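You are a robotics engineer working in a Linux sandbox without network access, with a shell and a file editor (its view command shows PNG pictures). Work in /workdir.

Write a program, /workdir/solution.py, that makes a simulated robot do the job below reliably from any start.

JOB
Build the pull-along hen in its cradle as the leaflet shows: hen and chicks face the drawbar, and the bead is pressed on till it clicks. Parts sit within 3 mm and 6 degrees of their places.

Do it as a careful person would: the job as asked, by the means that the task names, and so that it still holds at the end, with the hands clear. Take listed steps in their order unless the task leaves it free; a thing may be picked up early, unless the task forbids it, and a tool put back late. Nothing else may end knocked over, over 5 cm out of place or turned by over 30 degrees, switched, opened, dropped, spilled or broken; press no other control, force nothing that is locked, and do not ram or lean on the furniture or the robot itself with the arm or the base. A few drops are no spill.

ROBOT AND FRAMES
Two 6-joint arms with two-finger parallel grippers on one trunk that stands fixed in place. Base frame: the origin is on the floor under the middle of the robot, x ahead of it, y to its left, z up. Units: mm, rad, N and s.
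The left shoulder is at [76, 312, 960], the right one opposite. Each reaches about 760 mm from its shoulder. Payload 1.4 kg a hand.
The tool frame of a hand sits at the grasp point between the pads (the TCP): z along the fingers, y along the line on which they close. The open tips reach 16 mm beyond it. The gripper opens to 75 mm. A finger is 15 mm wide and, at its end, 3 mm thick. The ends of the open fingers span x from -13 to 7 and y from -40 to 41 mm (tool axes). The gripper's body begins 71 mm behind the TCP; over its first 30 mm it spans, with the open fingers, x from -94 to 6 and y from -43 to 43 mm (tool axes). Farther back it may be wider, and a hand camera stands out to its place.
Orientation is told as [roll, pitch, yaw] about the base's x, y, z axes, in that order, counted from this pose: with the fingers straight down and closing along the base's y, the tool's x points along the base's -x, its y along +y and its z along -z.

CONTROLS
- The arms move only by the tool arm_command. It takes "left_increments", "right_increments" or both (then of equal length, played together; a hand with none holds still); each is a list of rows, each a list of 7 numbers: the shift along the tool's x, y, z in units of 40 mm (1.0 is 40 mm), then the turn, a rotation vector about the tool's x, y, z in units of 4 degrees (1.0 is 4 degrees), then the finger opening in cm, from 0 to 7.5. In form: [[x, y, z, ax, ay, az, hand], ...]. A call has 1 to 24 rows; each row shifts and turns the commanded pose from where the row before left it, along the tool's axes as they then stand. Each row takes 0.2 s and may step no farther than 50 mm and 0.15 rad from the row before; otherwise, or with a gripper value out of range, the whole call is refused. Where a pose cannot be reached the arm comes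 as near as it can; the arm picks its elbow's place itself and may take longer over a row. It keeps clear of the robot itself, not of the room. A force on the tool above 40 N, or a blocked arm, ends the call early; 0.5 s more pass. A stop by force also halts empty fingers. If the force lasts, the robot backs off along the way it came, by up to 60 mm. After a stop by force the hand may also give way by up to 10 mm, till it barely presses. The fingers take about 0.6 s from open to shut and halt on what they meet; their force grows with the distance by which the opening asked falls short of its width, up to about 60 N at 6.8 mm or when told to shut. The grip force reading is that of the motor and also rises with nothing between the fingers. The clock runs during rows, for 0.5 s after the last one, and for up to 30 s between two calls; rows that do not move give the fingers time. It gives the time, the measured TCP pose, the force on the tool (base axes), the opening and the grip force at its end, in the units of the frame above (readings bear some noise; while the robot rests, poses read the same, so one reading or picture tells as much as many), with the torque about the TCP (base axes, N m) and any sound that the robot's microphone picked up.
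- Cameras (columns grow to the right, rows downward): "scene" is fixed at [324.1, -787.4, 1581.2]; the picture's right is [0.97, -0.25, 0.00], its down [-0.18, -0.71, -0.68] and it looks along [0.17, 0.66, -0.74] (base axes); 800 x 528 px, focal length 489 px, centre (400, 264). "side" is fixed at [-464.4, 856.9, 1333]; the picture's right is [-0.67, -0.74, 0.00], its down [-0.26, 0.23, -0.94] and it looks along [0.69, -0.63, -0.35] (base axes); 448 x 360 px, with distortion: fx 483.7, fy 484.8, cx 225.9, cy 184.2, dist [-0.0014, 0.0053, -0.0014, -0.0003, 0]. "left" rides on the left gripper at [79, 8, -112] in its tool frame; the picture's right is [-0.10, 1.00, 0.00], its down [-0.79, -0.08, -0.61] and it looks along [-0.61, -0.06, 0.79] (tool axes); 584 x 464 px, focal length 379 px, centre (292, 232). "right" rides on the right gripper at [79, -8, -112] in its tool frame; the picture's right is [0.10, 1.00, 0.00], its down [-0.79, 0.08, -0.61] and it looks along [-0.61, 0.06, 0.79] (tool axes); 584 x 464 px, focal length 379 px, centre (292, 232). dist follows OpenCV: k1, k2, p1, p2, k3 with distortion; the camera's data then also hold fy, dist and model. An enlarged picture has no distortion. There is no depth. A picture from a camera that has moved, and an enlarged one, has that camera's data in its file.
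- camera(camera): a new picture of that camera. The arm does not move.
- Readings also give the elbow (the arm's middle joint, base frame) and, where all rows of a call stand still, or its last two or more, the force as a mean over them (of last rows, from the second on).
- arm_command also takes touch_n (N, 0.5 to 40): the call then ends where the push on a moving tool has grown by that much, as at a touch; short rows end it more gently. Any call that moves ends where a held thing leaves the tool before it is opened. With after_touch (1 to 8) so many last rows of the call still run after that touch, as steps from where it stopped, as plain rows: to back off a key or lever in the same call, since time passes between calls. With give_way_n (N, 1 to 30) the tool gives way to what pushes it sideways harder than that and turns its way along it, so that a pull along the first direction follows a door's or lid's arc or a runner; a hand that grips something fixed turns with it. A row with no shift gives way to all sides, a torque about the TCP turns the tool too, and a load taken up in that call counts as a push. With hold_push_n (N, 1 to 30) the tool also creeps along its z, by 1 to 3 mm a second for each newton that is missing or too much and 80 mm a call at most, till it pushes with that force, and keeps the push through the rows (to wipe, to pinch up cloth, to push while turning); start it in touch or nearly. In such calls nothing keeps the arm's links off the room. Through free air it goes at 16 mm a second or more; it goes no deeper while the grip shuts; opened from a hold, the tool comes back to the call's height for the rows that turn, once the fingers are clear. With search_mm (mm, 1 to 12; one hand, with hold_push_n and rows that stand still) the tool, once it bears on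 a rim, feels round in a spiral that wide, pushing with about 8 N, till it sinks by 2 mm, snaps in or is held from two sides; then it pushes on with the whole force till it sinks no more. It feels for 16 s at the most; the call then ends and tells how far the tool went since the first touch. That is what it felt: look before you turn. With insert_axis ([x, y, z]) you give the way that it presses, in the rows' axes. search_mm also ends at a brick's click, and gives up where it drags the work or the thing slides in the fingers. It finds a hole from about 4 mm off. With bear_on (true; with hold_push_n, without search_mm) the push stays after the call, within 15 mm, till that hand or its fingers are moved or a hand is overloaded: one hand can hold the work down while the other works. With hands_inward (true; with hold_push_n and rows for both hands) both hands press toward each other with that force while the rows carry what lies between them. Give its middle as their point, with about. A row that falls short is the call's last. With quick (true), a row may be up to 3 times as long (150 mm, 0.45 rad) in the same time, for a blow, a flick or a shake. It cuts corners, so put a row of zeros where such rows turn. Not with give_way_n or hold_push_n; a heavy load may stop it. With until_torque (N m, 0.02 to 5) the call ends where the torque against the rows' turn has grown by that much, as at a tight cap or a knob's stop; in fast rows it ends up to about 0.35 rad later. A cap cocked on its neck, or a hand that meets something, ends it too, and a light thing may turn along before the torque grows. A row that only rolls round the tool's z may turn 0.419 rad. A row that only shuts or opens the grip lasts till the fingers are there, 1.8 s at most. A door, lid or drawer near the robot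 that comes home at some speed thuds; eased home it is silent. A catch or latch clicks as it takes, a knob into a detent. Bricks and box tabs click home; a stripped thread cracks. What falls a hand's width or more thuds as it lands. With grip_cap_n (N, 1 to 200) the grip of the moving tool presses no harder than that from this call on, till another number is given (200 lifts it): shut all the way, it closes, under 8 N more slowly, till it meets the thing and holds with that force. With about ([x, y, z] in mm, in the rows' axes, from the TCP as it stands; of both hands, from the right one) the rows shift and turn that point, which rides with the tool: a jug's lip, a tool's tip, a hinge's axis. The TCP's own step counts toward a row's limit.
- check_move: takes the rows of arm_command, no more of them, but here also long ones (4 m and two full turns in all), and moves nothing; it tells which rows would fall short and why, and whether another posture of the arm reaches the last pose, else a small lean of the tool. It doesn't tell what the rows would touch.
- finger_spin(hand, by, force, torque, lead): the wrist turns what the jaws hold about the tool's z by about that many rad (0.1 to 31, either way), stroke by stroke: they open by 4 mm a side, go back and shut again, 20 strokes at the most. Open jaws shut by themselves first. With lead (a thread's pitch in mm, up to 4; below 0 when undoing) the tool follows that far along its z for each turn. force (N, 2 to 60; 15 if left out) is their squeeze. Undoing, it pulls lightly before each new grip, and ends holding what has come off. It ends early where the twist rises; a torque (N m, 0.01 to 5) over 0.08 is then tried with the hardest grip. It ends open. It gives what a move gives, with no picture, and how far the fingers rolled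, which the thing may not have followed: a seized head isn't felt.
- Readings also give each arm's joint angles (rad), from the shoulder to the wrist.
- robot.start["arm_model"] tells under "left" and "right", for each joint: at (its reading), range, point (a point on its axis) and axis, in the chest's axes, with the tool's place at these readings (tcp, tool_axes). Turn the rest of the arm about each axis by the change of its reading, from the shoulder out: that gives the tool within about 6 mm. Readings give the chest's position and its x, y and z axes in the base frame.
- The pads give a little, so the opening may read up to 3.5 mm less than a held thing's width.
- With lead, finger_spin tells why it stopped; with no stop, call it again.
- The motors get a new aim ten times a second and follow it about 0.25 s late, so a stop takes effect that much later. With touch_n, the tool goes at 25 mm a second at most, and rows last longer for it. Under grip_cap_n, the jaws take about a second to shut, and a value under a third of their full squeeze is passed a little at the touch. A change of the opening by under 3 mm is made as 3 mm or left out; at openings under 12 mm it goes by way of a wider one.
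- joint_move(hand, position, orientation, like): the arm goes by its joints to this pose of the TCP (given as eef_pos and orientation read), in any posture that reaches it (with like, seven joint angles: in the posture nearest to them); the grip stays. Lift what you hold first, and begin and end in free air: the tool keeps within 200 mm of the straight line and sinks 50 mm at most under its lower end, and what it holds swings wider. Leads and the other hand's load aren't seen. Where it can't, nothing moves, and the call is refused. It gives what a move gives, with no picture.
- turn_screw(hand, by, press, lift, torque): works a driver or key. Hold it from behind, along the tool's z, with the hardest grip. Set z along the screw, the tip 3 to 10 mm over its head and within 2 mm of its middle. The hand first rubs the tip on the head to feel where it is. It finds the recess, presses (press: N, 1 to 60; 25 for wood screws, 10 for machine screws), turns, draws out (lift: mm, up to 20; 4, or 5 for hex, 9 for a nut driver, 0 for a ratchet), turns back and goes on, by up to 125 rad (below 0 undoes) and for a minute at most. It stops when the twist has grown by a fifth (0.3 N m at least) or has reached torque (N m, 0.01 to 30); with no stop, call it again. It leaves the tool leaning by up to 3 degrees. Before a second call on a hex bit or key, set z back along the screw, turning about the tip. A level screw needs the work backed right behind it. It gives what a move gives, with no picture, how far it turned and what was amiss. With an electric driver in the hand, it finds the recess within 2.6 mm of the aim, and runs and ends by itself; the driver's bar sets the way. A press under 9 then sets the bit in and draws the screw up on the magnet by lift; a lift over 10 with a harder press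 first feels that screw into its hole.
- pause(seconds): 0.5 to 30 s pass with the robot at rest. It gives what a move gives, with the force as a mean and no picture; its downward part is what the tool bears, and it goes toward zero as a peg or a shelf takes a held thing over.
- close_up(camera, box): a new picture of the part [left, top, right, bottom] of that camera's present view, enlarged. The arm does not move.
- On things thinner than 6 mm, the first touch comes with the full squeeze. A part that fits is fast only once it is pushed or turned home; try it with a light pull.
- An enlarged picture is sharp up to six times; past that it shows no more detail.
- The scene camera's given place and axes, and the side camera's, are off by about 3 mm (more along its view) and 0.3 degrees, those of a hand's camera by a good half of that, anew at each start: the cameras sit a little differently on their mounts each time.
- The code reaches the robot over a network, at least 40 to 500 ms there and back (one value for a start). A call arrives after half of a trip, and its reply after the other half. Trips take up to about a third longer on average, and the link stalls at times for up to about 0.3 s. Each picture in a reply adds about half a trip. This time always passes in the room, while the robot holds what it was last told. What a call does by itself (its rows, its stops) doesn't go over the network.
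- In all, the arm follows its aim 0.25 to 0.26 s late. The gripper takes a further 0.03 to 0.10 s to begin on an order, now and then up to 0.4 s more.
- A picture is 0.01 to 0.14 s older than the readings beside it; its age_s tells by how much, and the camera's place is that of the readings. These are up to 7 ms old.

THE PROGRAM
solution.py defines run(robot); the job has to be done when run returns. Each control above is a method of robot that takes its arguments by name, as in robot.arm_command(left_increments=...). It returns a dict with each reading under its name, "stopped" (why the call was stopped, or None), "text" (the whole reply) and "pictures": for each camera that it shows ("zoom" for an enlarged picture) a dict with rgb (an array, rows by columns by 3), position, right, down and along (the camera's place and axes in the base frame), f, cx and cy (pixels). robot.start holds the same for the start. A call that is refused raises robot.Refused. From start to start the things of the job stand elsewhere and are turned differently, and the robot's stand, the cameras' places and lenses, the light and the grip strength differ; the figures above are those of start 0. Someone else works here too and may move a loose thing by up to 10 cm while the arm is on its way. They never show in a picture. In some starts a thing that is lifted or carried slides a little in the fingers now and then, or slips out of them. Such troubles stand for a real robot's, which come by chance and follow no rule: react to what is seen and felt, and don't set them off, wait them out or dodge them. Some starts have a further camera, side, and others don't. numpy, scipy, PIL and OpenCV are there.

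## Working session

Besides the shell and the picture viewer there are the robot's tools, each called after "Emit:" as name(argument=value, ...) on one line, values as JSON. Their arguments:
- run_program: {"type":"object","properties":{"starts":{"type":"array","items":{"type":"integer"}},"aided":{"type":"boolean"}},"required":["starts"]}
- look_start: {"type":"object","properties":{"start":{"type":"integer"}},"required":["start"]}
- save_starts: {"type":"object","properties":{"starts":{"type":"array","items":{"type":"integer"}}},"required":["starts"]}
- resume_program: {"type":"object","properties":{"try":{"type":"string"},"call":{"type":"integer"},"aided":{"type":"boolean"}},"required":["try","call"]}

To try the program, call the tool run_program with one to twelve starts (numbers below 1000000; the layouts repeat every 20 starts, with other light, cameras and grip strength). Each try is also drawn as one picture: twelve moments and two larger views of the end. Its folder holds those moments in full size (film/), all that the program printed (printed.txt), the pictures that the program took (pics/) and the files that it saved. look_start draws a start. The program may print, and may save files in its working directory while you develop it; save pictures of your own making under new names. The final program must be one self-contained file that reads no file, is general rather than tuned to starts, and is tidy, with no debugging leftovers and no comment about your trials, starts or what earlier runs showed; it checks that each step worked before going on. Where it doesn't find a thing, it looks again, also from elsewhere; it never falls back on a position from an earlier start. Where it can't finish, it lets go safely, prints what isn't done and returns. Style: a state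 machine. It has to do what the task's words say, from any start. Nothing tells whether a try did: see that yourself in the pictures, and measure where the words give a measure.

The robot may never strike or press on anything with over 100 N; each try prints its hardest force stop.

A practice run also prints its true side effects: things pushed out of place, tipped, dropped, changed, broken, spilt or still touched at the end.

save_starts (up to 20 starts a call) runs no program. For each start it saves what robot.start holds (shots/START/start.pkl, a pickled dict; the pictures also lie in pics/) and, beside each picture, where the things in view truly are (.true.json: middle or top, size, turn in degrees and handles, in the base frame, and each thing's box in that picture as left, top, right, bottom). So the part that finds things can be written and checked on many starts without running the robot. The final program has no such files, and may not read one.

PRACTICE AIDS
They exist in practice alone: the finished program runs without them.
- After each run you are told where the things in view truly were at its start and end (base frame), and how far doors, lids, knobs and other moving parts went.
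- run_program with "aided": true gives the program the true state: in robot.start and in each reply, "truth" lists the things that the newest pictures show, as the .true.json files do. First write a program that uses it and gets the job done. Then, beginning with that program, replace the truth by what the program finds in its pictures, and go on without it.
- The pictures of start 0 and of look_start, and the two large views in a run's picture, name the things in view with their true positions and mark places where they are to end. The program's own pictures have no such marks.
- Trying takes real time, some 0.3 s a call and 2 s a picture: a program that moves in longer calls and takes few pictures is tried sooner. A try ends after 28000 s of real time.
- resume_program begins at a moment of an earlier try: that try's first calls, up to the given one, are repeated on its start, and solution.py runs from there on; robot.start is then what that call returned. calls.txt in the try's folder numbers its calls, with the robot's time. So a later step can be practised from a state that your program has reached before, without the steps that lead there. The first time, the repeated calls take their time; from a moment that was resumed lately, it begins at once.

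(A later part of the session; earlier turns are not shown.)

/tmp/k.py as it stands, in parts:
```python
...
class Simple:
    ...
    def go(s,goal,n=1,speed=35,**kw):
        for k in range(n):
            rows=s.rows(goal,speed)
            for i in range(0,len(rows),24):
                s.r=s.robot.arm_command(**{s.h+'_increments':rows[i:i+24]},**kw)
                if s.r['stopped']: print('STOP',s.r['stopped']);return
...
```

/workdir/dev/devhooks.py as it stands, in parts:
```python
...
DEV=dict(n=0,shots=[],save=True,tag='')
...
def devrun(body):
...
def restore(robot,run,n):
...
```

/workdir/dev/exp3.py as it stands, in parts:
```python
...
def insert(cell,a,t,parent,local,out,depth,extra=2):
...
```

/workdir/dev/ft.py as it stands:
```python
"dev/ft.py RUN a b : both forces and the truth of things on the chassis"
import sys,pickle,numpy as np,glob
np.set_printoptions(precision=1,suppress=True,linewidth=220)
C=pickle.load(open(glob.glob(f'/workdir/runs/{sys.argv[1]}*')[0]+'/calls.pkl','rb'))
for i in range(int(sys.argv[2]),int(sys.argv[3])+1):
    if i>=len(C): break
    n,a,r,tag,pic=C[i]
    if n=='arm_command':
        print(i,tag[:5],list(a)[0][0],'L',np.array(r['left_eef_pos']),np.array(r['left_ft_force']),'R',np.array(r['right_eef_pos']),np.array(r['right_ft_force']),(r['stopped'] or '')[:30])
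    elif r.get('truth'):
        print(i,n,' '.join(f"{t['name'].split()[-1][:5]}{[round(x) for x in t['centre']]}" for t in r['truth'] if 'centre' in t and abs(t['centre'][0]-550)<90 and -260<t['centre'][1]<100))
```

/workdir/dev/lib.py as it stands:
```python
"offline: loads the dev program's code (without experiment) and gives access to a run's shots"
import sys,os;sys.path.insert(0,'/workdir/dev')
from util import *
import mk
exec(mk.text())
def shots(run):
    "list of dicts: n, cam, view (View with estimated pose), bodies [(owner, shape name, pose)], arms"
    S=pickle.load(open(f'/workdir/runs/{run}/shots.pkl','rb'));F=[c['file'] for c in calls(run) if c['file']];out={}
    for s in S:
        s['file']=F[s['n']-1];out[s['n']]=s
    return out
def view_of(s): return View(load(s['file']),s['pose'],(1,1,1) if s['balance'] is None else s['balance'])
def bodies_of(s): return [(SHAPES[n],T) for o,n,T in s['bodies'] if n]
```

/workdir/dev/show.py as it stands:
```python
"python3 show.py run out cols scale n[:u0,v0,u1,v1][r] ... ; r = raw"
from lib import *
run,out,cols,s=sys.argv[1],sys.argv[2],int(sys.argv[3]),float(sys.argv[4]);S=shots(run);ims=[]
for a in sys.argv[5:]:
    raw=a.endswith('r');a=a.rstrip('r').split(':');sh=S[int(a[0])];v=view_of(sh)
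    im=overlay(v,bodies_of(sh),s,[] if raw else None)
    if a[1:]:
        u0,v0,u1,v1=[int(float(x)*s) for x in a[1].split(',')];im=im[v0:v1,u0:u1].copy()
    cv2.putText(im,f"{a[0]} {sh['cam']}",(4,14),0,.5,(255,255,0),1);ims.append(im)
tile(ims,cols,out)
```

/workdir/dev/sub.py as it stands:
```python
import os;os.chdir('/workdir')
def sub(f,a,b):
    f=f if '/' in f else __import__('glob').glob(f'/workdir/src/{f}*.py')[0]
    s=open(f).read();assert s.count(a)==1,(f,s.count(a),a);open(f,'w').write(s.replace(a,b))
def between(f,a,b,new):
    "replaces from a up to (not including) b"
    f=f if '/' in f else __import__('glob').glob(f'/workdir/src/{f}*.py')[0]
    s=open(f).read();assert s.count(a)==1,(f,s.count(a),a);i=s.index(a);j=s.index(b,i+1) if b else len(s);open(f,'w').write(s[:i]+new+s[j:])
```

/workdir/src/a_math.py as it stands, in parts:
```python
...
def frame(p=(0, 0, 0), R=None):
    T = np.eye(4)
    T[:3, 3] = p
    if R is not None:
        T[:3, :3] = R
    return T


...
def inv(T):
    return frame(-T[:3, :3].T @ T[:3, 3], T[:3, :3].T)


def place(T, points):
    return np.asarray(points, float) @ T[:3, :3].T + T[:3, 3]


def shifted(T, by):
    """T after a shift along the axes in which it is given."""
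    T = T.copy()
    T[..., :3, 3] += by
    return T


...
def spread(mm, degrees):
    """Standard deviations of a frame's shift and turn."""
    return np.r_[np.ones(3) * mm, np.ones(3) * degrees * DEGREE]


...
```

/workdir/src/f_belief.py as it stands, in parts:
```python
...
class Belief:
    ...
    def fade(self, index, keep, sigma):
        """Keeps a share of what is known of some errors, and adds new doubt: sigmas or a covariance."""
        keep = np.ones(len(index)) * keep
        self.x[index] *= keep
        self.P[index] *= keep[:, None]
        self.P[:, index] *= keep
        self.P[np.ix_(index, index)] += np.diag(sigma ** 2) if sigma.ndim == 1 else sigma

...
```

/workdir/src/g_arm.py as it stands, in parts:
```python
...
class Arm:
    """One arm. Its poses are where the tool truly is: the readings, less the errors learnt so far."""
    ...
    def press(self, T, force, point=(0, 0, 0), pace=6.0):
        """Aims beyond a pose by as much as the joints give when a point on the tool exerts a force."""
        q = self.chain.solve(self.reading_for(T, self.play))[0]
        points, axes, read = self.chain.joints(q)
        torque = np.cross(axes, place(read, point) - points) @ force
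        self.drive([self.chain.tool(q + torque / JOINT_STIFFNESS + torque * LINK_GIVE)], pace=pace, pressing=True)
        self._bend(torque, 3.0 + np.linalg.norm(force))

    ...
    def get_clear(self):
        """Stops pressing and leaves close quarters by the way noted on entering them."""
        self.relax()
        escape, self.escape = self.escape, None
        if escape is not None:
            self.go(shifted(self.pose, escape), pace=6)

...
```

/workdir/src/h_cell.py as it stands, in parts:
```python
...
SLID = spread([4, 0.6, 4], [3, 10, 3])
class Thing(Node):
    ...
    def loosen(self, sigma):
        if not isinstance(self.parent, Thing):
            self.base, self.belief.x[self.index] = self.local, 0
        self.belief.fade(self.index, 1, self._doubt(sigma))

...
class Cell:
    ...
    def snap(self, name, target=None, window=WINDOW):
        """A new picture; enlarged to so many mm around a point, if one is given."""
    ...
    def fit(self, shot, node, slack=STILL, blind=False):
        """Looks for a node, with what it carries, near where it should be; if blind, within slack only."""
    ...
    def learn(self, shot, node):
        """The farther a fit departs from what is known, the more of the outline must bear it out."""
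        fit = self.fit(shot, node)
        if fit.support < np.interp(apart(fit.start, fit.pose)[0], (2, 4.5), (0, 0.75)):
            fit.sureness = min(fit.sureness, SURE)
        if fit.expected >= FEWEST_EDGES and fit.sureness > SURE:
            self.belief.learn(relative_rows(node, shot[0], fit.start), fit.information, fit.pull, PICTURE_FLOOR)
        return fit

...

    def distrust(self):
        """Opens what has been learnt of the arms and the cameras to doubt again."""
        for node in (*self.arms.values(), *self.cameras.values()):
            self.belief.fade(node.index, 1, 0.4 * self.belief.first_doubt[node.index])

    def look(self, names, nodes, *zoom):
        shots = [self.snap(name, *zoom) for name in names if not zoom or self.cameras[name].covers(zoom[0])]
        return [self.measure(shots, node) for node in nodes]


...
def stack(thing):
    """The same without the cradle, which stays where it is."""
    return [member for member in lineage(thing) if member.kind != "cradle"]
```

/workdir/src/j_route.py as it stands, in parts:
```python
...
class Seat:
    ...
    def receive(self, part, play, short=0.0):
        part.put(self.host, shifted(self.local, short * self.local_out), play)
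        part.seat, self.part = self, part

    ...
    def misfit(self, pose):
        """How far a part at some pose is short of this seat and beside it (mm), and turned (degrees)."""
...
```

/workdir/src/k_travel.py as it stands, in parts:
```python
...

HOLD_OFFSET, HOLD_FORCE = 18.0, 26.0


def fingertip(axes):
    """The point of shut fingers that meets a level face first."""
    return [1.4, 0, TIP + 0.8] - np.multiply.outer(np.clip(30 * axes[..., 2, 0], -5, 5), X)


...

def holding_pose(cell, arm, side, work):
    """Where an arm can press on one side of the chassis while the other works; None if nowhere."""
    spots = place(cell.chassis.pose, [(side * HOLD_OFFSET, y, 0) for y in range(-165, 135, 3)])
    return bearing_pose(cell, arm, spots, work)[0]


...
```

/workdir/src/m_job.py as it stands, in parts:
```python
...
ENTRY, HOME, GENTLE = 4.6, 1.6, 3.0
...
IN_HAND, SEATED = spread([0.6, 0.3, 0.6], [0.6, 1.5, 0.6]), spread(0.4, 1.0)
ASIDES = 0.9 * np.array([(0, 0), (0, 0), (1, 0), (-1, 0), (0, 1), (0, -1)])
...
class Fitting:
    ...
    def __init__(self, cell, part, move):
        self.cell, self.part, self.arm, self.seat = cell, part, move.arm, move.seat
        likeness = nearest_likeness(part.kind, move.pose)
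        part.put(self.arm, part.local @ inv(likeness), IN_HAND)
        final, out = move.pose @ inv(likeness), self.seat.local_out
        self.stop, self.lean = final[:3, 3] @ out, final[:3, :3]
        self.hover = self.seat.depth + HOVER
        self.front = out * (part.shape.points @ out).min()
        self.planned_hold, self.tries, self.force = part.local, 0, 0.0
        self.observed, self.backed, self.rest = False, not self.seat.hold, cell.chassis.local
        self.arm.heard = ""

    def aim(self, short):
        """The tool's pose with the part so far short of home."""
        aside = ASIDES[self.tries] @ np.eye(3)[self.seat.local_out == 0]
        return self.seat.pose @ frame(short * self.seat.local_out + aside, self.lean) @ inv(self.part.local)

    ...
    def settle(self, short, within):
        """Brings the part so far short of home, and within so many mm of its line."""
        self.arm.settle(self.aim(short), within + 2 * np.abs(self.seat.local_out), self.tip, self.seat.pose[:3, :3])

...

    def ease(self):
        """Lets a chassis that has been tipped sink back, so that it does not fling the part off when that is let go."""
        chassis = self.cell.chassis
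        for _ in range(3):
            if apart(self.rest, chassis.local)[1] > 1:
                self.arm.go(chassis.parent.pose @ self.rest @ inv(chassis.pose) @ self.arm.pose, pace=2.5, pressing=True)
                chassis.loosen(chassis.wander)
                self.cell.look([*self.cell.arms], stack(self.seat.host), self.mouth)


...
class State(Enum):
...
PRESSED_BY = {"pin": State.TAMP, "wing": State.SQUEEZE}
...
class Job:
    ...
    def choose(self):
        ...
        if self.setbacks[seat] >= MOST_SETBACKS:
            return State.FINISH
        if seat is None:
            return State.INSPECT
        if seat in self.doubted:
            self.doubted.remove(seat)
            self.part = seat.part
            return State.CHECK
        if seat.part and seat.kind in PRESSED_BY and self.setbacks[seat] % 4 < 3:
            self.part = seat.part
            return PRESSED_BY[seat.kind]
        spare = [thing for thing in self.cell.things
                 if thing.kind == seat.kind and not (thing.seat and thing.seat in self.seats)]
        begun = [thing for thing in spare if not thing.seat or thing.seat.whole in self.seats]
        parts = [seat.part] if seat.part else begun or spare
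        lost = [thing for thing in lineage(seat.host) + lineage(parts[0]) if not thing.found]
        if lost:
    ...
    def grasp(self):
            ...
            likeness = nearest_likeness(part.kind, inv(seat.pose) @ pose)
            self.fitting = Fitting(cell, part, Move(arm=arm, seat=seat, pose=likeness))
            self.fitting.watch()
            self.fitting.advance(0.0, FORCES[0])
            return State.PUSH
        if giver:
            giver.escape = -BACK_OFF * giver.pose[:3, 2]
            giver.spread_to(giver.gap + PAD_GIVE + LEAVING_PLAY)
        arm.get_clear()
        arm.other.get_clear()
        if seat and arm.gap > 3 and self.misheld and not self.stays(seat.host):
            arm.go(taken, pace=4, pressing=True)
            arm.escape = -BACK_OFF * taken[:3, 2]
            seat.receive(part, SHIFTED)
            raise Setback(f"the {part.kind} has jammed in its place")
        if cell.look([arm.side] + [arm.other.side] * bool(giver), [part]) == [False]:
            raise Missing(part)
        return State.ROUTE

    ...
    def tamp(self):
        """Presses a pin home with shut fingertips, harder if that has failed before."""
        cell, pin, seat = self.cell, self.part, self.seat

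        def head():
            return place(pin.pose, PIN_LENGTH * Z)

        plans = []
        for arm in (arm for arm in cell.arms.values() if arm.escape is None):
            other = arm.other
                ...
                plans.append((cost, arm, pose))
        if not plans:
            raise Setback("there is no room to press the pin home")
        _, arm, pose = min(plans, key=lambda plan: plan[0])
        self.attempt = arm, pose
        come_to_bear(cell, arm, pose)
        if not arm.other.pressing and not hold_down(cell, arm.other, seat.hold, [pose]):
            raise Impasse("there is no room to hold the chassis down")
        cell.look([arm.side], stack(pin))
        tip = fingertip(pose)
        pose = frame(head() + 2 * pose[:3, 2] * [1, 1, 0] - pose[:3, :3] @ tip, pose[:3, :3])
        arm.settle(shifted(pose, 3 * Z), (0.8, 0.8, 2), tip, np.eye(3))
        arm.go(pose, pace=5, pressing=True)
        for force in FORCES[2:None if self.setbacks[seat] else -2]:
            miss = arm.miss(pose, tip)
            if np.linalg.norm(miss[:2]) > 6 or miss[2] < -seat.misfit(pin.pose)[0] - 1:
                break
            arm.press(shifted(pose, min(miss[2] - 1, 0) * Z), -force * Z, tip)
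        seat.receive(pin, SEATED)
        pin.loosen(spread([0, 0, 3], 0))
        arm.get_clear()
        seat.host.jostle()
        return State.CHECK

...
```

```bash
cd /workdir; python3 - <<'E'
import sys;sys.path.insert(0,'dev')
from sub import *
sub('h_','if fit.support < np.interp(','if min(fit.support, fit.detail + 0.25) < np.interp(')
sub('h_','the more of the outline must bear it out','the more of its edges must bear it out')
between('h_','    def distrust(self):','    def look(','''    def recalibrate(self):
        """Opens what has been learnt of the arms and the cameras to doubt, and learns it anew from wide views."""
        for node in (*self.arms.values(), *self.cameras.values()):
            self.belief.fade(node.index, 1, 0.4 * self.belief.first_doubt[node.index])
        for name, camera in self.cameras.items():
            if camera.parent:
                self.look([name], [camera.parent, self.chassis])
            else:
                self.look([name], [self.chassis], self.chassis.pose[:3, 3], 200)

''')
sub('m_','''        self.planned_hold, self.tries, self.force = part.local, 0, 0.0
''','''        self.planned_hold, self.force = part.local, 0.0
        self.tries, self.guesses, self.lead = 0, 0, np.zeros(2)
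        self.across = np.eye(3)[self.seat.local_out == 0]
''')
sub('m_','aside = ASIDES[self.tries] @ np.eye(3)[self.seat.local_out == 0]','aside = (ASIDES[self.guesses] + self.lead) @ self.across')
sub('m_','''    def ease(self):''','''    def note_miss(self):
        """Aims against the way the part went astray or, if the pictures show none, a little to one side."""
        astray = self.across @ place(inv(self.seat.pose), self.part.pose[:3, 3]) - ASIDES[self.guesses]
        self.tries += 1
        if np.linalg.norm(astray) > 1:
            self.lead = np.clip(self.lead - 0.4 * astray, -1, 1)
        else:
            self.guesses += 1

    def ease(self):''')
sub('m_','''        arm.get_clear()
        self.part.loosen(SLID / 4)
        fitting.tries += 1
        if fitting.tries == 3:
            self.cell.distrust()
''','''        fitting.note_miss()
        arm.get_clear()
        self.part.loosen(SLID / 4)
        if fitting.tries == 3:
            self.cell.recalibrate()
''')
sub('m_','''if seat.part and seat.kind in PRESSED_BY and self.setbacks[seat] % 4 < 3:''','''if seat.part and (seat.kind == "pin" or seat.kind == "wing" and self.setbacks[seat] % 4 < 3):''')
between('m_','''        cell.look([arm.side], stack(pin))
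''','''        seat.receive(pin, SEATED)
''','''        cell.look([arm.side], stack(seat.host))
        pin.loosen(SEATED)
        cell.look([arm.side], [pin], head(), 25)
        tip = fingertip(pose)
        pose, short = frame(head() - pose[:3, :3] @ tip, pose[:3, :3]), max(seat.misfit(pin.pose)[0], 0)
        arm.settle(shifted(pose, 3 * Z), (0.8, 0.8, 2), tip, np.eye(3))
        arm.go(pose, pace=5, pressing=True)
        short -= bear_down(arm, pose, short)
''')
sub('m_','''        seat.receive(pin, SEATED)
        pin.loosen(spread([0, 0, 3], 0))''','''        seat.receive(pin, SEATED, max(short, 0))
        pin.loosen(spread([0, 0, 3], 0))''')
sub('m_','Presses a pin home with shut fingertips, harder if that has failed before.','Presses a pin home with shut fingertips.')
sub('k_','''def holding_pose(''','''def bear_down(arm, pose, depth):
    """Presses ever harder with the fingertips until they have sunk by some depth, and tells how far they sank.

    They are steered back to their line as they go, and give up before they slip off a small face.
    """
    tip, force, lead, sunk = fingertip(pose), 5.0, np.zeros(3), 0.0
    for _ in range(20):
        arm.press(shifted(pose, lead - (sunk + 1) * Z), -force * Z, tip, pace=12)
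        miss = arm.miss(pose, tip)
        astray, gained = np.linalg.norm(miss[:2]), -miss[2] - sunk
        if astray > 5.5:
            break
        lead, sunk = lead - 0.5 * miss * [1, 1, 0], max(sunk, -miss[2])
        if sunk > depth + 1 or gained < 1 and force >= (FIRM if sunk > depth - 2.5 else HARDEST):
            break
        force += 3 * (gained < 1.5 and astray < 3)
    return sunk


def holding_pose(''')
sub('k_','HOLD_OFFSET, HOLD_FORCE = 18.0, 26.0','HOLD_OFFSET, HOLD_FORCE = 18.0, 26.0\nFIRM, HARDEST = 20.0, 32.0')
E
cat > dev/_x.py <<'E'
DEV['stop']=3;DEV['until']='front left linchpin'
def body(robot):
    job=restore(robot,'053_start36',401);job.setbacks.clear()
    p0=Arm.press
    def p(self,T,force,point=(0,0,0),**k):
        p0(self,T,force,point,**k)
        if self.gap<3 and np.linalg.norm(force)!=26: job.cell.fit(job.cell.snap(self.side,place(self.pose,point),22),job.part)
    Arm.press=p
    job.run(State.CHOOSE)
run=devrun(body)
E
dev/b _x
```

```text
(no output)
```

Emit:
resume_program(try="053_start36", call=401, aided=true)

```text
start 36: the program ran to its end; ended at 650 s after 75 calls; force stops 0; side effects: none; picture: runs/054_start36/film.png
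truly, at the start (base frame, mm): red wheel middle [591.0, 338.0, 773.0], turned -95.0 degrees; walnut linchpin middle [518.0, 369.0, 763.0], turned -95.0 degrees; red wheel middle [584.0, 245.0, 773.0], turned -95.0 degrees; walnut linchpin middle [515.0, 321.0, 763.0], turned -95.0 degrees; red wheel middle [661.0, 333.0, 773.0], turned -95.0 degrees; walnut linchpin middle [511.0, 273.0, 763.0], turned -95.0 degrees; red wheel middle [654.0, 239.0, 773.0], turned -95.0 degrees; walnut linchpin middle [507.0, 226.0, 763.0], turned -95.0 degrees; walnut drawbar middle [405.0, 251.0, 745.0], turned -81.0 degrees; wooden hen middle [632.0, -495.0, 816.0], turned -108.0 degrees; walnut wing middle [490.0, -447.0, 764.0], turned -108.0 degrees; walnut wing middle [466.0, -519.0, 764.0], turned -108.0 degrees; red comb middle [510.0, -384.0, 768.0], turned -108.0 degrees; teal tail feather middle [583.0, -401.0, 786.0], turned -108.0 degrees; orange tail feather middle [561.0, -471.0, 784.0], turned -108.0 degrees; blue tail feather middle [538.0, -541.0, 776.0], turned -108.0 degrees
truly, at the end (base frame, mm): red wheel middle [508.0, -207.0, 785.0], turned -91.0 degrees; walnut linchpin middle [487.0, -207.0, 791.0], turned -114.0 degrees; red wheel middle [592.0, 8.0, 785.0], turned -91.0 degrees; walnut linchpin middle [515.0, 320.0, 763.0], turned -94.0 degrees; red wheel middle [510.0, 9.0, 785.0], turned -91.0 degrees; walnut linchpin middle [613.0, 8.0, 790.0], turned -90.0 degrees; red wheel middle [590.0, -208.0, 785.0], turned -91.0 degrees; walnut linchpin middle [611.0, -209.0, 790.0], turned -135.0 degrees; walnut drawbar middle [405.0, 251.0, 745.0], turned -81.0 degrees; wooden hen middle [632.0, -495.0, 816.0], turned -108.0 degrees; walnut wing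 middle [490.0, -447.0, 764.0], turned -108.0 degrees; walnut wing middle [466.0, -519.0, 764.0], turned -108.0 degrees; red comb middle [510.0, -384.0, 768.0], turned -108.0 degrees; teal tail feather middle [583.0, -401.0, 786.0], turned -108.0 degrees; orange tail feather middle [561.0, -471.0, 784.0], turned -108.0 degrees; blue tail feather middle [538.0, -541.0, 776.0], turned -108.0 degrees
```

```bash
cd /workdir; dev/v 054 440 600 ' pin ' | cut -c1-150; python3 dev/ft.py 054 45 80 | sed 's/  */ /g;s/wheel\[[^]]*\] *//g' | cut -c1-130 | sed 's/ R \[.*//' 
```

```text
= release 440 p10
= check 443 p10
= tamp 443 p10
 #12 left pin exp 52 cnt 61 sup 1.00 sure 1.00 det 0.97 d [0.2 -0.1 0.1 1.1 2.4 0.2] sd [0.5 0.4 0.2] 
 bear left 5.0 miss [3.6 -1.3 1.6] z 817.5 dir [0.5 -0.3 -0.7]
 #13 left pin exp 75 cnt 81 sup 1.00 sure 1.00 det 0.99 d [-0.5 -1. 0.3 0 0.4 0.2] sd [0.4 0.3 0.1] 
 bear left 5.0 miss [2.9 -0.7 2.5] z 818.4 dir [0.5 -0.3 -0.7]
 #14 left pin exp 78 cnt 61 sup 0.98 sure 0.98 det 0.97 d [-0.4 -1.0 1.0 0 0.2 0] sd [0.4 0.3 0.2] 
 bear left 8.0 miss [4.2 -0.9 1.8] z 817.6 dir [0.5 -0.3 -0.7]
 #15 left pin exp 61 cnt 60 sup 1.00 sure 1.00 det 0.96 d [-0.6 -0.7 0.4 0 0.3 0] sd [0.5 0.4 0.2] 
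 bear left 11.0 miss [5.3 -0.4 1.2] z 817.1 dir [0.5 -0.3 -0.7]
 #16 left pin exp 62 cnt 63 sup 1.00 sure 1.00 det 0.97 d [-1.4 -0.4 0 0.1 0.6 0.3] sd [0.6 0.4 0.2] 
 bear left 14.0 miss [7.0 0.2 1.5] z 817.4 dir [0.5 -0.3 -0.7]
 #17 left pin exp 63 cnt 68 sup 1.00 sure 1.00 det 0.97 d [-1.6 -0.4 0.5 -1.1 2.1 -0.4] sd [0.5 0.4 0.2] 
 bear left 17.0 miss [3.8 3.1 -2.2] z 813.6 dir [0.5 -0.3 -0.7]
 #18 left pin exp 43 cnt 35 sup 0.97 sure 0.97 det 0.64 d [-2.1 -0.7 -3.8 -1.9 1.9 0.6] sd [1.3 0.8 0.4] 
 bear left 17.0 miss [1.7 4.4 -1.4] z 811.2 dir [0.5 -0.3 -0.7]
 #19 left pin exp 36 cnt 22 sup 0.65 sure 0.65 det 0.47 d [-2.1 -0.4 -0.8 -0.5 0.6 -0.3] sd [1.4 1.0 0.4] 
 bear left 17.0 miss [1.4 5.3 -1.6] z 808.5 dir [0.5 -0.3 -0.7]
 #20 left pin exp 34 cnt 15 sup 0.60 sure 0.60 det 0.44 d [-0.9 -0.9 -2.5 -0.4 0.4 -0.1] sd [1.5 0.9 0.4] 
 bear left 17.0 miss [1.1 5.9 0.6] z 808.2 dir [0.5 -0.3 -0.7]
 #21 left pin exp 37 cnt 24 sup 0.65 sure 0.65 det 0.44 d [-2.0 -0.8 -2.1 -1.1 0.6 0] sd [1.4 0.9 0.4] 
 bear left 20.0 miss [-0.2 7.4 -0.7] z 806.4 dir [0.5 -0.3 -0.7]
 #22 left pin exp 31 cnt 15 sup 0.48 sure 0.48 det 0.42 d [-1.5 -0.4 -3.4 0.1 0.3 0] sd [1.9 1.2 0.4] 
= check 473 p22
 #23 left pin exp 19 cnt 18 sup 1.00 sure 1.00 det 0.85 d [0.1 0.2 0 -1.3 0.5 0] sd [0.6 0.5 0.5] 
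 judge front right linchpin left right GOOD [0.1 0.2 -0.1 -1.2 0.5 0]
= choose 476 p23
 -> front left linchpin left cost 1.9 grip w 13.0 dir [0.4 0 -0.9]
Not done: front left linchpin, drawbar, bead, hen, right wing, left wing, blue feather, orange feather, teal feather, comb, first chick, second chick,

45 tamp l L [609. 15.1 834.6] [-0.5 0.3 1.6]
46 camera linch[487, -208, 791] linch[613, 7, 800] linch[611, -209, 790]
47 close_up linch[487, -208, 791] linch[613, 7, 800] linch[611, -209, 790]
48 tamp l L [610.8 12.8 831.3] [-3.7 1.6 0.4]
49 tamp l L [610.1 14.4 829.2] [ 2.8 -1.4 0.5]
50 tamp l L [612.3 11.2 827. ] [-4.3 1.9 0.7]
51 tamp l L [612.1 11.7 824.8] [ 2.1 -1.1 7.4]
52 close_up linch[487, -208, 791] linch[613, 7, 800] linch[611, -209, 790]
53 tamp l L [609.8 13.6 825.7] [ 5.1 -2.2 5.1]
54 close_up linch[487, -208, 791] linch[613, 7, 800] linch[611, -209, 790]
55 tamp l L [609.8 13.6 823.4] [ 2. -0.6 9. ]
56 close_up linch[487, -208, 791] linch[613, 7, 800] linch[611, -209, 790]
57 tamp l L [609.6 14.9 821.5] [-1.3 0.5 12. ]
58 close_up linch[487, -208, 791] linch[613, 7, 800] linch[611, -208, 790]
59 tamp l L [609.1 14.9 820.2] [ 2.9 -1.6 14.2]
60 close_up linch[487, -208, 791] linch[613, 7, 799] linch[611, -208, 790]
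61 tamp l L [604. 17.8 815.4] [ 3.6 -0.6 14.9]
62 close_up linch[487, -208, 791] linch[612, 9, 794] linch[611, -208, 790]
63 tamp l L [602.9 17.3 813.3] [-3.4 3.1 16.9]
64 close_up linch[487, -208, 791] linch[612, 8, 793] linch[611, -208, 790]
65 tamp l L [604.1 16.7 810.6] [-2.4 3.7 18.3]
66 close_up linch[487, -208, 791] linch[612, 8, 790] linch[611, -209, 790]
67 tamp l L [604.7 16.1 810.3] [-3.6 3.4 20.7]
68 close_up linch[487, -207, 791] linch[613, 8, 790] linch[611, -209, 790]
69 tamp l L [603.3 17.1 807.3] [-1. 1.8 23.8]
70 close_up linch[487, -207, 791] linch[613, 8, 790] linch[611, -209, 790]
71 tamp l L [610.3 13.3 822.1] [-3.7 2.1 -0.7]
72 tamp l L [610.1 16.7 848.9] [ 0.6 -1.2 -3.2]
73 close_up linch[487, -207, 791] linch[613, 8, 790] linch[611, -209, 790]
74 check r L [610.1 16.7 848.9] [-0.2 -1. -2.1]
75 check r L [610.1 16.7 848.9] [ 1.3 -0.9 -1.9]
```

```bash
cd /workdir/dev; python3 show.py 054 /tmp/a.png 5 0.5 12r 13r 14r 15r 16r 17r 18r 19r 20r 22r
```

```text
Traceback (most recent call last):
  File "/workdir/dev/show.py", line 3, in <module>
    run,out,cols,s=sys.argv[1],sys.argv[2],int(sys.argv[3]),float(sys.argv[4]);S=shots(run);ims=[]
                                                                                 ~~~~~^^^^^
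  File "/workdir/dev/lib.py", line 8, in shots
    S=pickle.load(open(f'/workdir/runs/{run}/shots.pkl','rb'));F=[c['file'] for c in calls(run) if c['file']];out={}
                  ~~~~^^^^^^^^^^^^^^^^^^^^^^^^^^^^^^^^^^^^^^^
FileNotFoundError: [Errno 2] No such file or directory: '/workdir/runs/054/shots.pkl'
```

View /tmp/a.png

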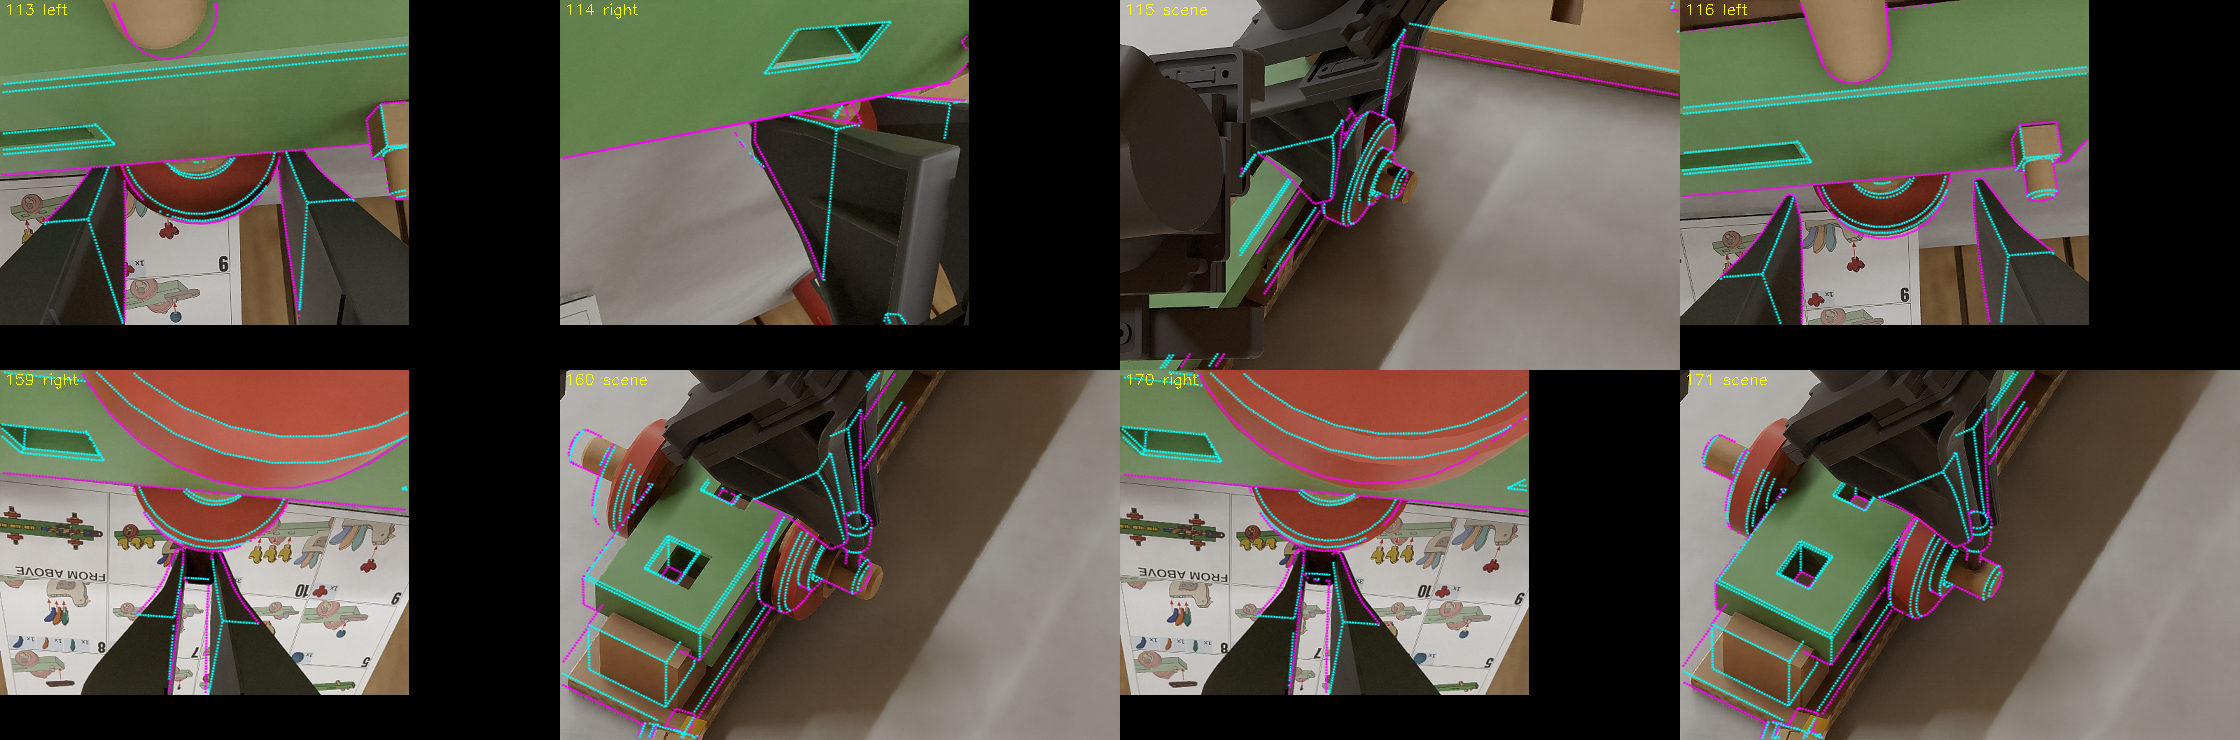

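```bash
cd /workdir/dev; rm /tmp/a.png; python3 show.py 054_start36 /tmp/a.png 5 0.45 12r 13r 14r 15r 16r 17r 18r 19r 20r 22r
```

```text
(no output)
```

View /tmp/a.png

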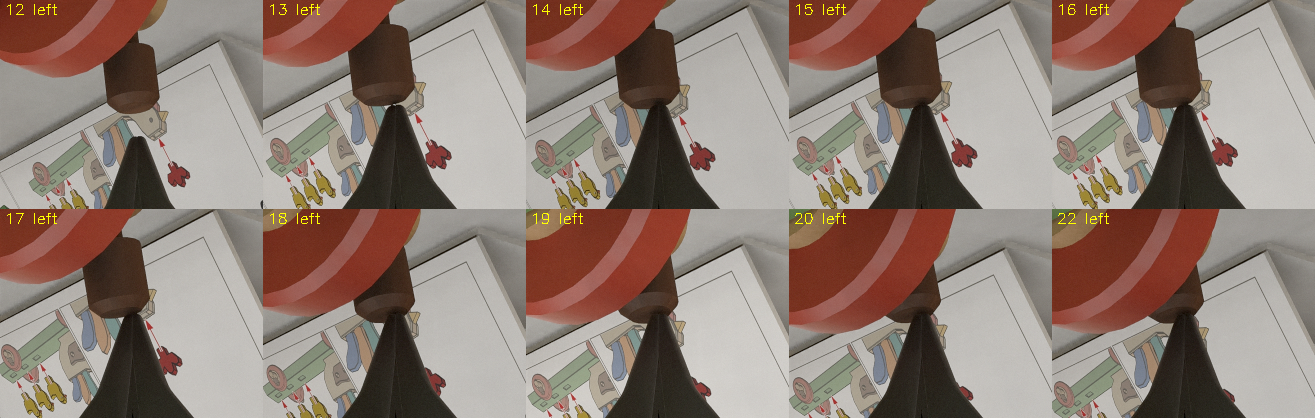

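```bash
cd /workdir; python3 - <<'E'
import sys;sys.path.insert(0,'dev')
from sub import *
between('m_','''        tip = fingertip(pose)
        pose, short =''','''        pin.loosen(spread([0, 0, 3], 0))''','''        tip, axes = fingertip(pose), pose[:3, :3]
        for slack in np.linspace(1.8, 3.0, 6):
            pose = frame(head() - axes @ tip, axes)
            arm.settle(shifted(pose, 2.5 * Z), (0.8, 0.8, 1.5), tip, np.eye(3))
            arm.press(pose, -GENTLE * Z, tip)
            cell.look([arm.side], [pin], head(), 25)
            if np.linalg.norm((place(arm.pose, tip) - head())[:2]) < slack:
                break
        short = max(seat.misfit(pin.pose)[0], 0)
        sunk = bear_down(arm, frame(head() - axes @ tip, axes), short)
        seat.receive(pin, SEATED, max(short - sunk, 0))
''')
between('k_','def bear_down(','def holding_pose(','''def bear_down(arm, pose, depth):
    """Presses ever harder with the fingertips until they have sunk by some depth, and tells how far they sank."""
    tip, force, sunk = fingertip(pose), 8.0, 0.0
    for _ in range(15):
        arm.press(shifted(pose, -(sunk + 1) * Z), -force * Z, tip)
        miss = arm.miss(pose, tip)
        if np.linalg.norm(miss[:2]) > 7:
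            break
        moving, sunk = -miss[2] > sunk + 1.2, max(sunk, -miss[2])
        if sunk > depth + 1 or not moving and force >= (FIRM if sunk > depth - 2.5 else HARDEST):
            break
        force += 3 * (not moving)
    return sunk


''')
E
cat > dev/_x.py <<'E'
DEV['stop']=3;DEV['until']='front left linchpin'
def body(robot):
    job=restore(robot,'053_start36',401);job.setbacks.clear()
    p0=Arm.press
    def p(self,T,force,point=(0,0,0),**k):
        p0(self,T,force,point,**k)
        if self.gap<3 and np.linalg.norm(force) not in (26,3): job.cell.fit(job.cell.snap(self.side,place(self.pose,point),22),job.part)
    Arm.press=p
    job.run(State.CHOOSE)
run=devrun(body)
E
dev/b _x
```

```text
(no output)
```

Emit:
resume_program(try="053_start36", call=401, aided=true)

```text
start 36: the program ran to its end; ended at 655 s after 73 calls; force stops 0; side effects: none; picture: runs/055_start36/film.png
truly, at the start (base frame, mm): red wheel middle [591.0, 338.0, 773.0], turned -95.0 degrees; walnut linchpin middle [518.0, 369.0, 763.0], turned -95.0 degrees; red wheel middle [584.0, 245.0, 773.0], turned -95.0 degrees; walnut linchpin middle [515.0, 321.0, 763.0], turned -95.0 degrees; red wheel middle [661.0, 333.0, 773.0], turned -95.0 degrees; walnut linchpin middle [511.0, 273.0, 763.0], turned -95.0 degrees; red wheel middle [654.0, 239.0, 773.0], turned -95.0 degrees; walnut linchpin middle [507.0, 226.0, 763.0], turned -95.0 degrees; walnut drawbar middle [405.0, 251.0, 745.0], turned -81.0 degrees; wooden hen middle [632.0, -495.0, 816.0], turned -108.0 degrees; walnut wing middle [490.0, -447.0, 764.0], turned -108.0 degrees; walnut wing middle [466.0, -519.0, 764.0], turned -108.0 degrees; red comb middle [510.0, -384.0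, 768.0], turned -108.0 degrees; teal tail feather middle [583.0, -401.0, 786.0], turned -108.0 degrees; orange tail feather middle [561.0, -471.0, 784.0], turned -108.0 degrees; blue tail feather middle [538.0, -541.0, 776.0], turned -108.0 degrees
truly, at the end (base frame, mm): red wheel middle [508.0, -207.0, 785.0], turned -91.0 degrees; walnut linchpin middle [487.0, -207.0, 791.0], turned -114.0 degrees; red wheel middle [592.0, 8.0, 785.0], turned -91.0 degrees; walnut linchpin middle [515.0, 320.0, 763.0], turned -94.0 degrees; red wheel middle [510.0, 9.0, 785.0], turned -91.0 degrees; walnut linchpin middle [613.0, 8.0, 791.0], turned -90.0 degrees; red wheel middle [590.0, -208.0, 785.0], turned -91.0 degrees; walnut linchpin middle [611.0, -209.0, 790.0], turned -135.0 degrees; walnut drawbar middle [405.0, 251.0, 745.0], turned -81.0 degrees; wooden hen middle [632.0, -495.0, 816.0], turned -108.0 degrees; walnut wing middle [490.0, -447.0, 764.0], turned -108.0 degrees; walnut wing middle [466.0, -519.0, 764.0], turned -108.0 degrees; red comb middle [510.0, -384.0, 768.0], turned -108.0 degrees; teal tail feather middle [583.0, -401.0, 786.0], turned -108.0 degrees; orange tail feather middle [561.0, -471.0, 784.0], turned -108.0 degrees; blue tail feather middle [538.0, -541.0, 776.0], turned -108.0 degrees
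```

```bash
cd /workdir; dev/v 055 435 600 ' pin |settle' | cut -c1-150; python3 dev/ft.py 055 40 90 | sed 's/  */ /g;s/wheel\[[^]]*\] *//g' | cut -c1-130 | sed 's/ R \[.*//' | grep -o 'linch\[61., [0-9].*\] l' | uniq -c
```

```text
= release 441 p10
= check 444 p10
= tamp 444 p10
 # settle left 1 calls miss [0.5 -0.4 -1.0]
 #12 left pin exp 50 cnt 51 sup 1.00 sure 1.00 det 0.90 d [0.1 -0.3 0.6 0 0.5 0.6] sd [0.8 0.3 0.3] 
 # settle left 1 calls miss [0.8 0.2 0.1]
 bear left 3.0 miss [0.2 0.7 0] z 814.7 dir [0.6 -0.2 -0.7]
 #13 left pin exp 40 cnt 40 sup 1.00 sure 1.00 det 0.94 d [0 0.3 -0.4 0 0.1 0.3] sd [0.9 0.3 0.3] 
 bear left 8.0 miss [0.3 0.1 1.4] z 815.2 dir [0.6 -0.2 -0.7]
 #14 left pin exp 40 cnt 41 sup 1.00 sure 1.00 det 0.95 d [-0.1 -0.1 0.2 0 0.1 0.1] sd [1.0 0.3 0.3] 
 bear left 11.0 miss [-0.1 -0.4 1.3] z 815.0 dir [0.6 -0.2 -0.7]
 #15 left pin exp 42 cnt 47 sup 1.00 sure 1.00 det 0.95 d [-0.5 -0.8 0.1 0 0.3 0] sd [1.0 0.4 0.4] 
 bear left 14.0 miss [0.2 0.1 0] z 813.8 dir [0.6 -0.2 -0.7]
 #16 left pin exp 42 cnt 38 sup 1.00 sure 1.00 det 0.96 d [-1.3 -0.2 -1.1 0 1.9 0] sd [1.1 0.4 0.3] 
 bear left 17.0 miss [-0.6 1.4 -2.9] z 809.8 dir [0.6 -0.2 -0.7]
 #17 left pin exp 33 cnt 25 sup 0.96 sure 0.96 det 0.75 d [-2.6 -0.5 -4.6 -2.9 1.2 -0.1] sd [1.5 0.6 0.5] 
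 bear left 17.0 miss [-0.6 2.0 0] z 808.9 dir [0.6 -0.2 -0.7]
 #18 left pin exp 27 cnt 21 sup 1.00 sure 1.00 det 0.80 d [-2.9 0.9 -5.4 -1.5 0.9 -0.1] sd [1.7 0.8 0.5] 
 bear left 20.0 miss [-1.4 3.1 -0.7] z 807.1 dir [0.6 -0.2 -0.7]
 #19 left pin exp 22 cnt 6 sup 0.27 sure 0.39 det 0.21 d [-1.0 0.9 -3.1 0.1 0.2 0] sd [2.7 1.1 0.7] 
 bear left 20.0 miss [-1.6 2.9 0.6] z 806.7 dir [0.6 -0.2 -0.7]
 #20 left pin exp 18 cnt 8 sup 0.36 sure 0.34 det 0.20 d [-0.4 0.5 -1.7 0 0 0] sd [2.5 1.0 0.6] 
= check 468 p20
 judge front right linchpin left right None [0 0 0 0 0 0]
 judge front right linchpin None [0 0 0 0 0 0]
 #22 left pin exp 45 cnt 43 sup 0.93 sure 0.93 det 0.84 d [0 0 -0.4 -1.3 1.4 0] sd [0.2 0.6 0.2] 
 judge front right linchpin left GOOD [0 0 -0.4 -1.0 1.3 0]
= choose 474 p22
 -> front left linchpin left cost 1.9 grip w 13.0 dir [0.4 0 -0.9]
Not done: front left linchpin, drawbar, bead, hen, right wing, left wing, blue feather, orange feather, teal feather, comb, first chick, second chick,

      6 linch[614, 7, 797] l
      1 linch[614, 7, 796] l
      6 linch[613, 8, 791] l
```

```bash
cd /workdir; dev/b full
```

```text
(no output)
```

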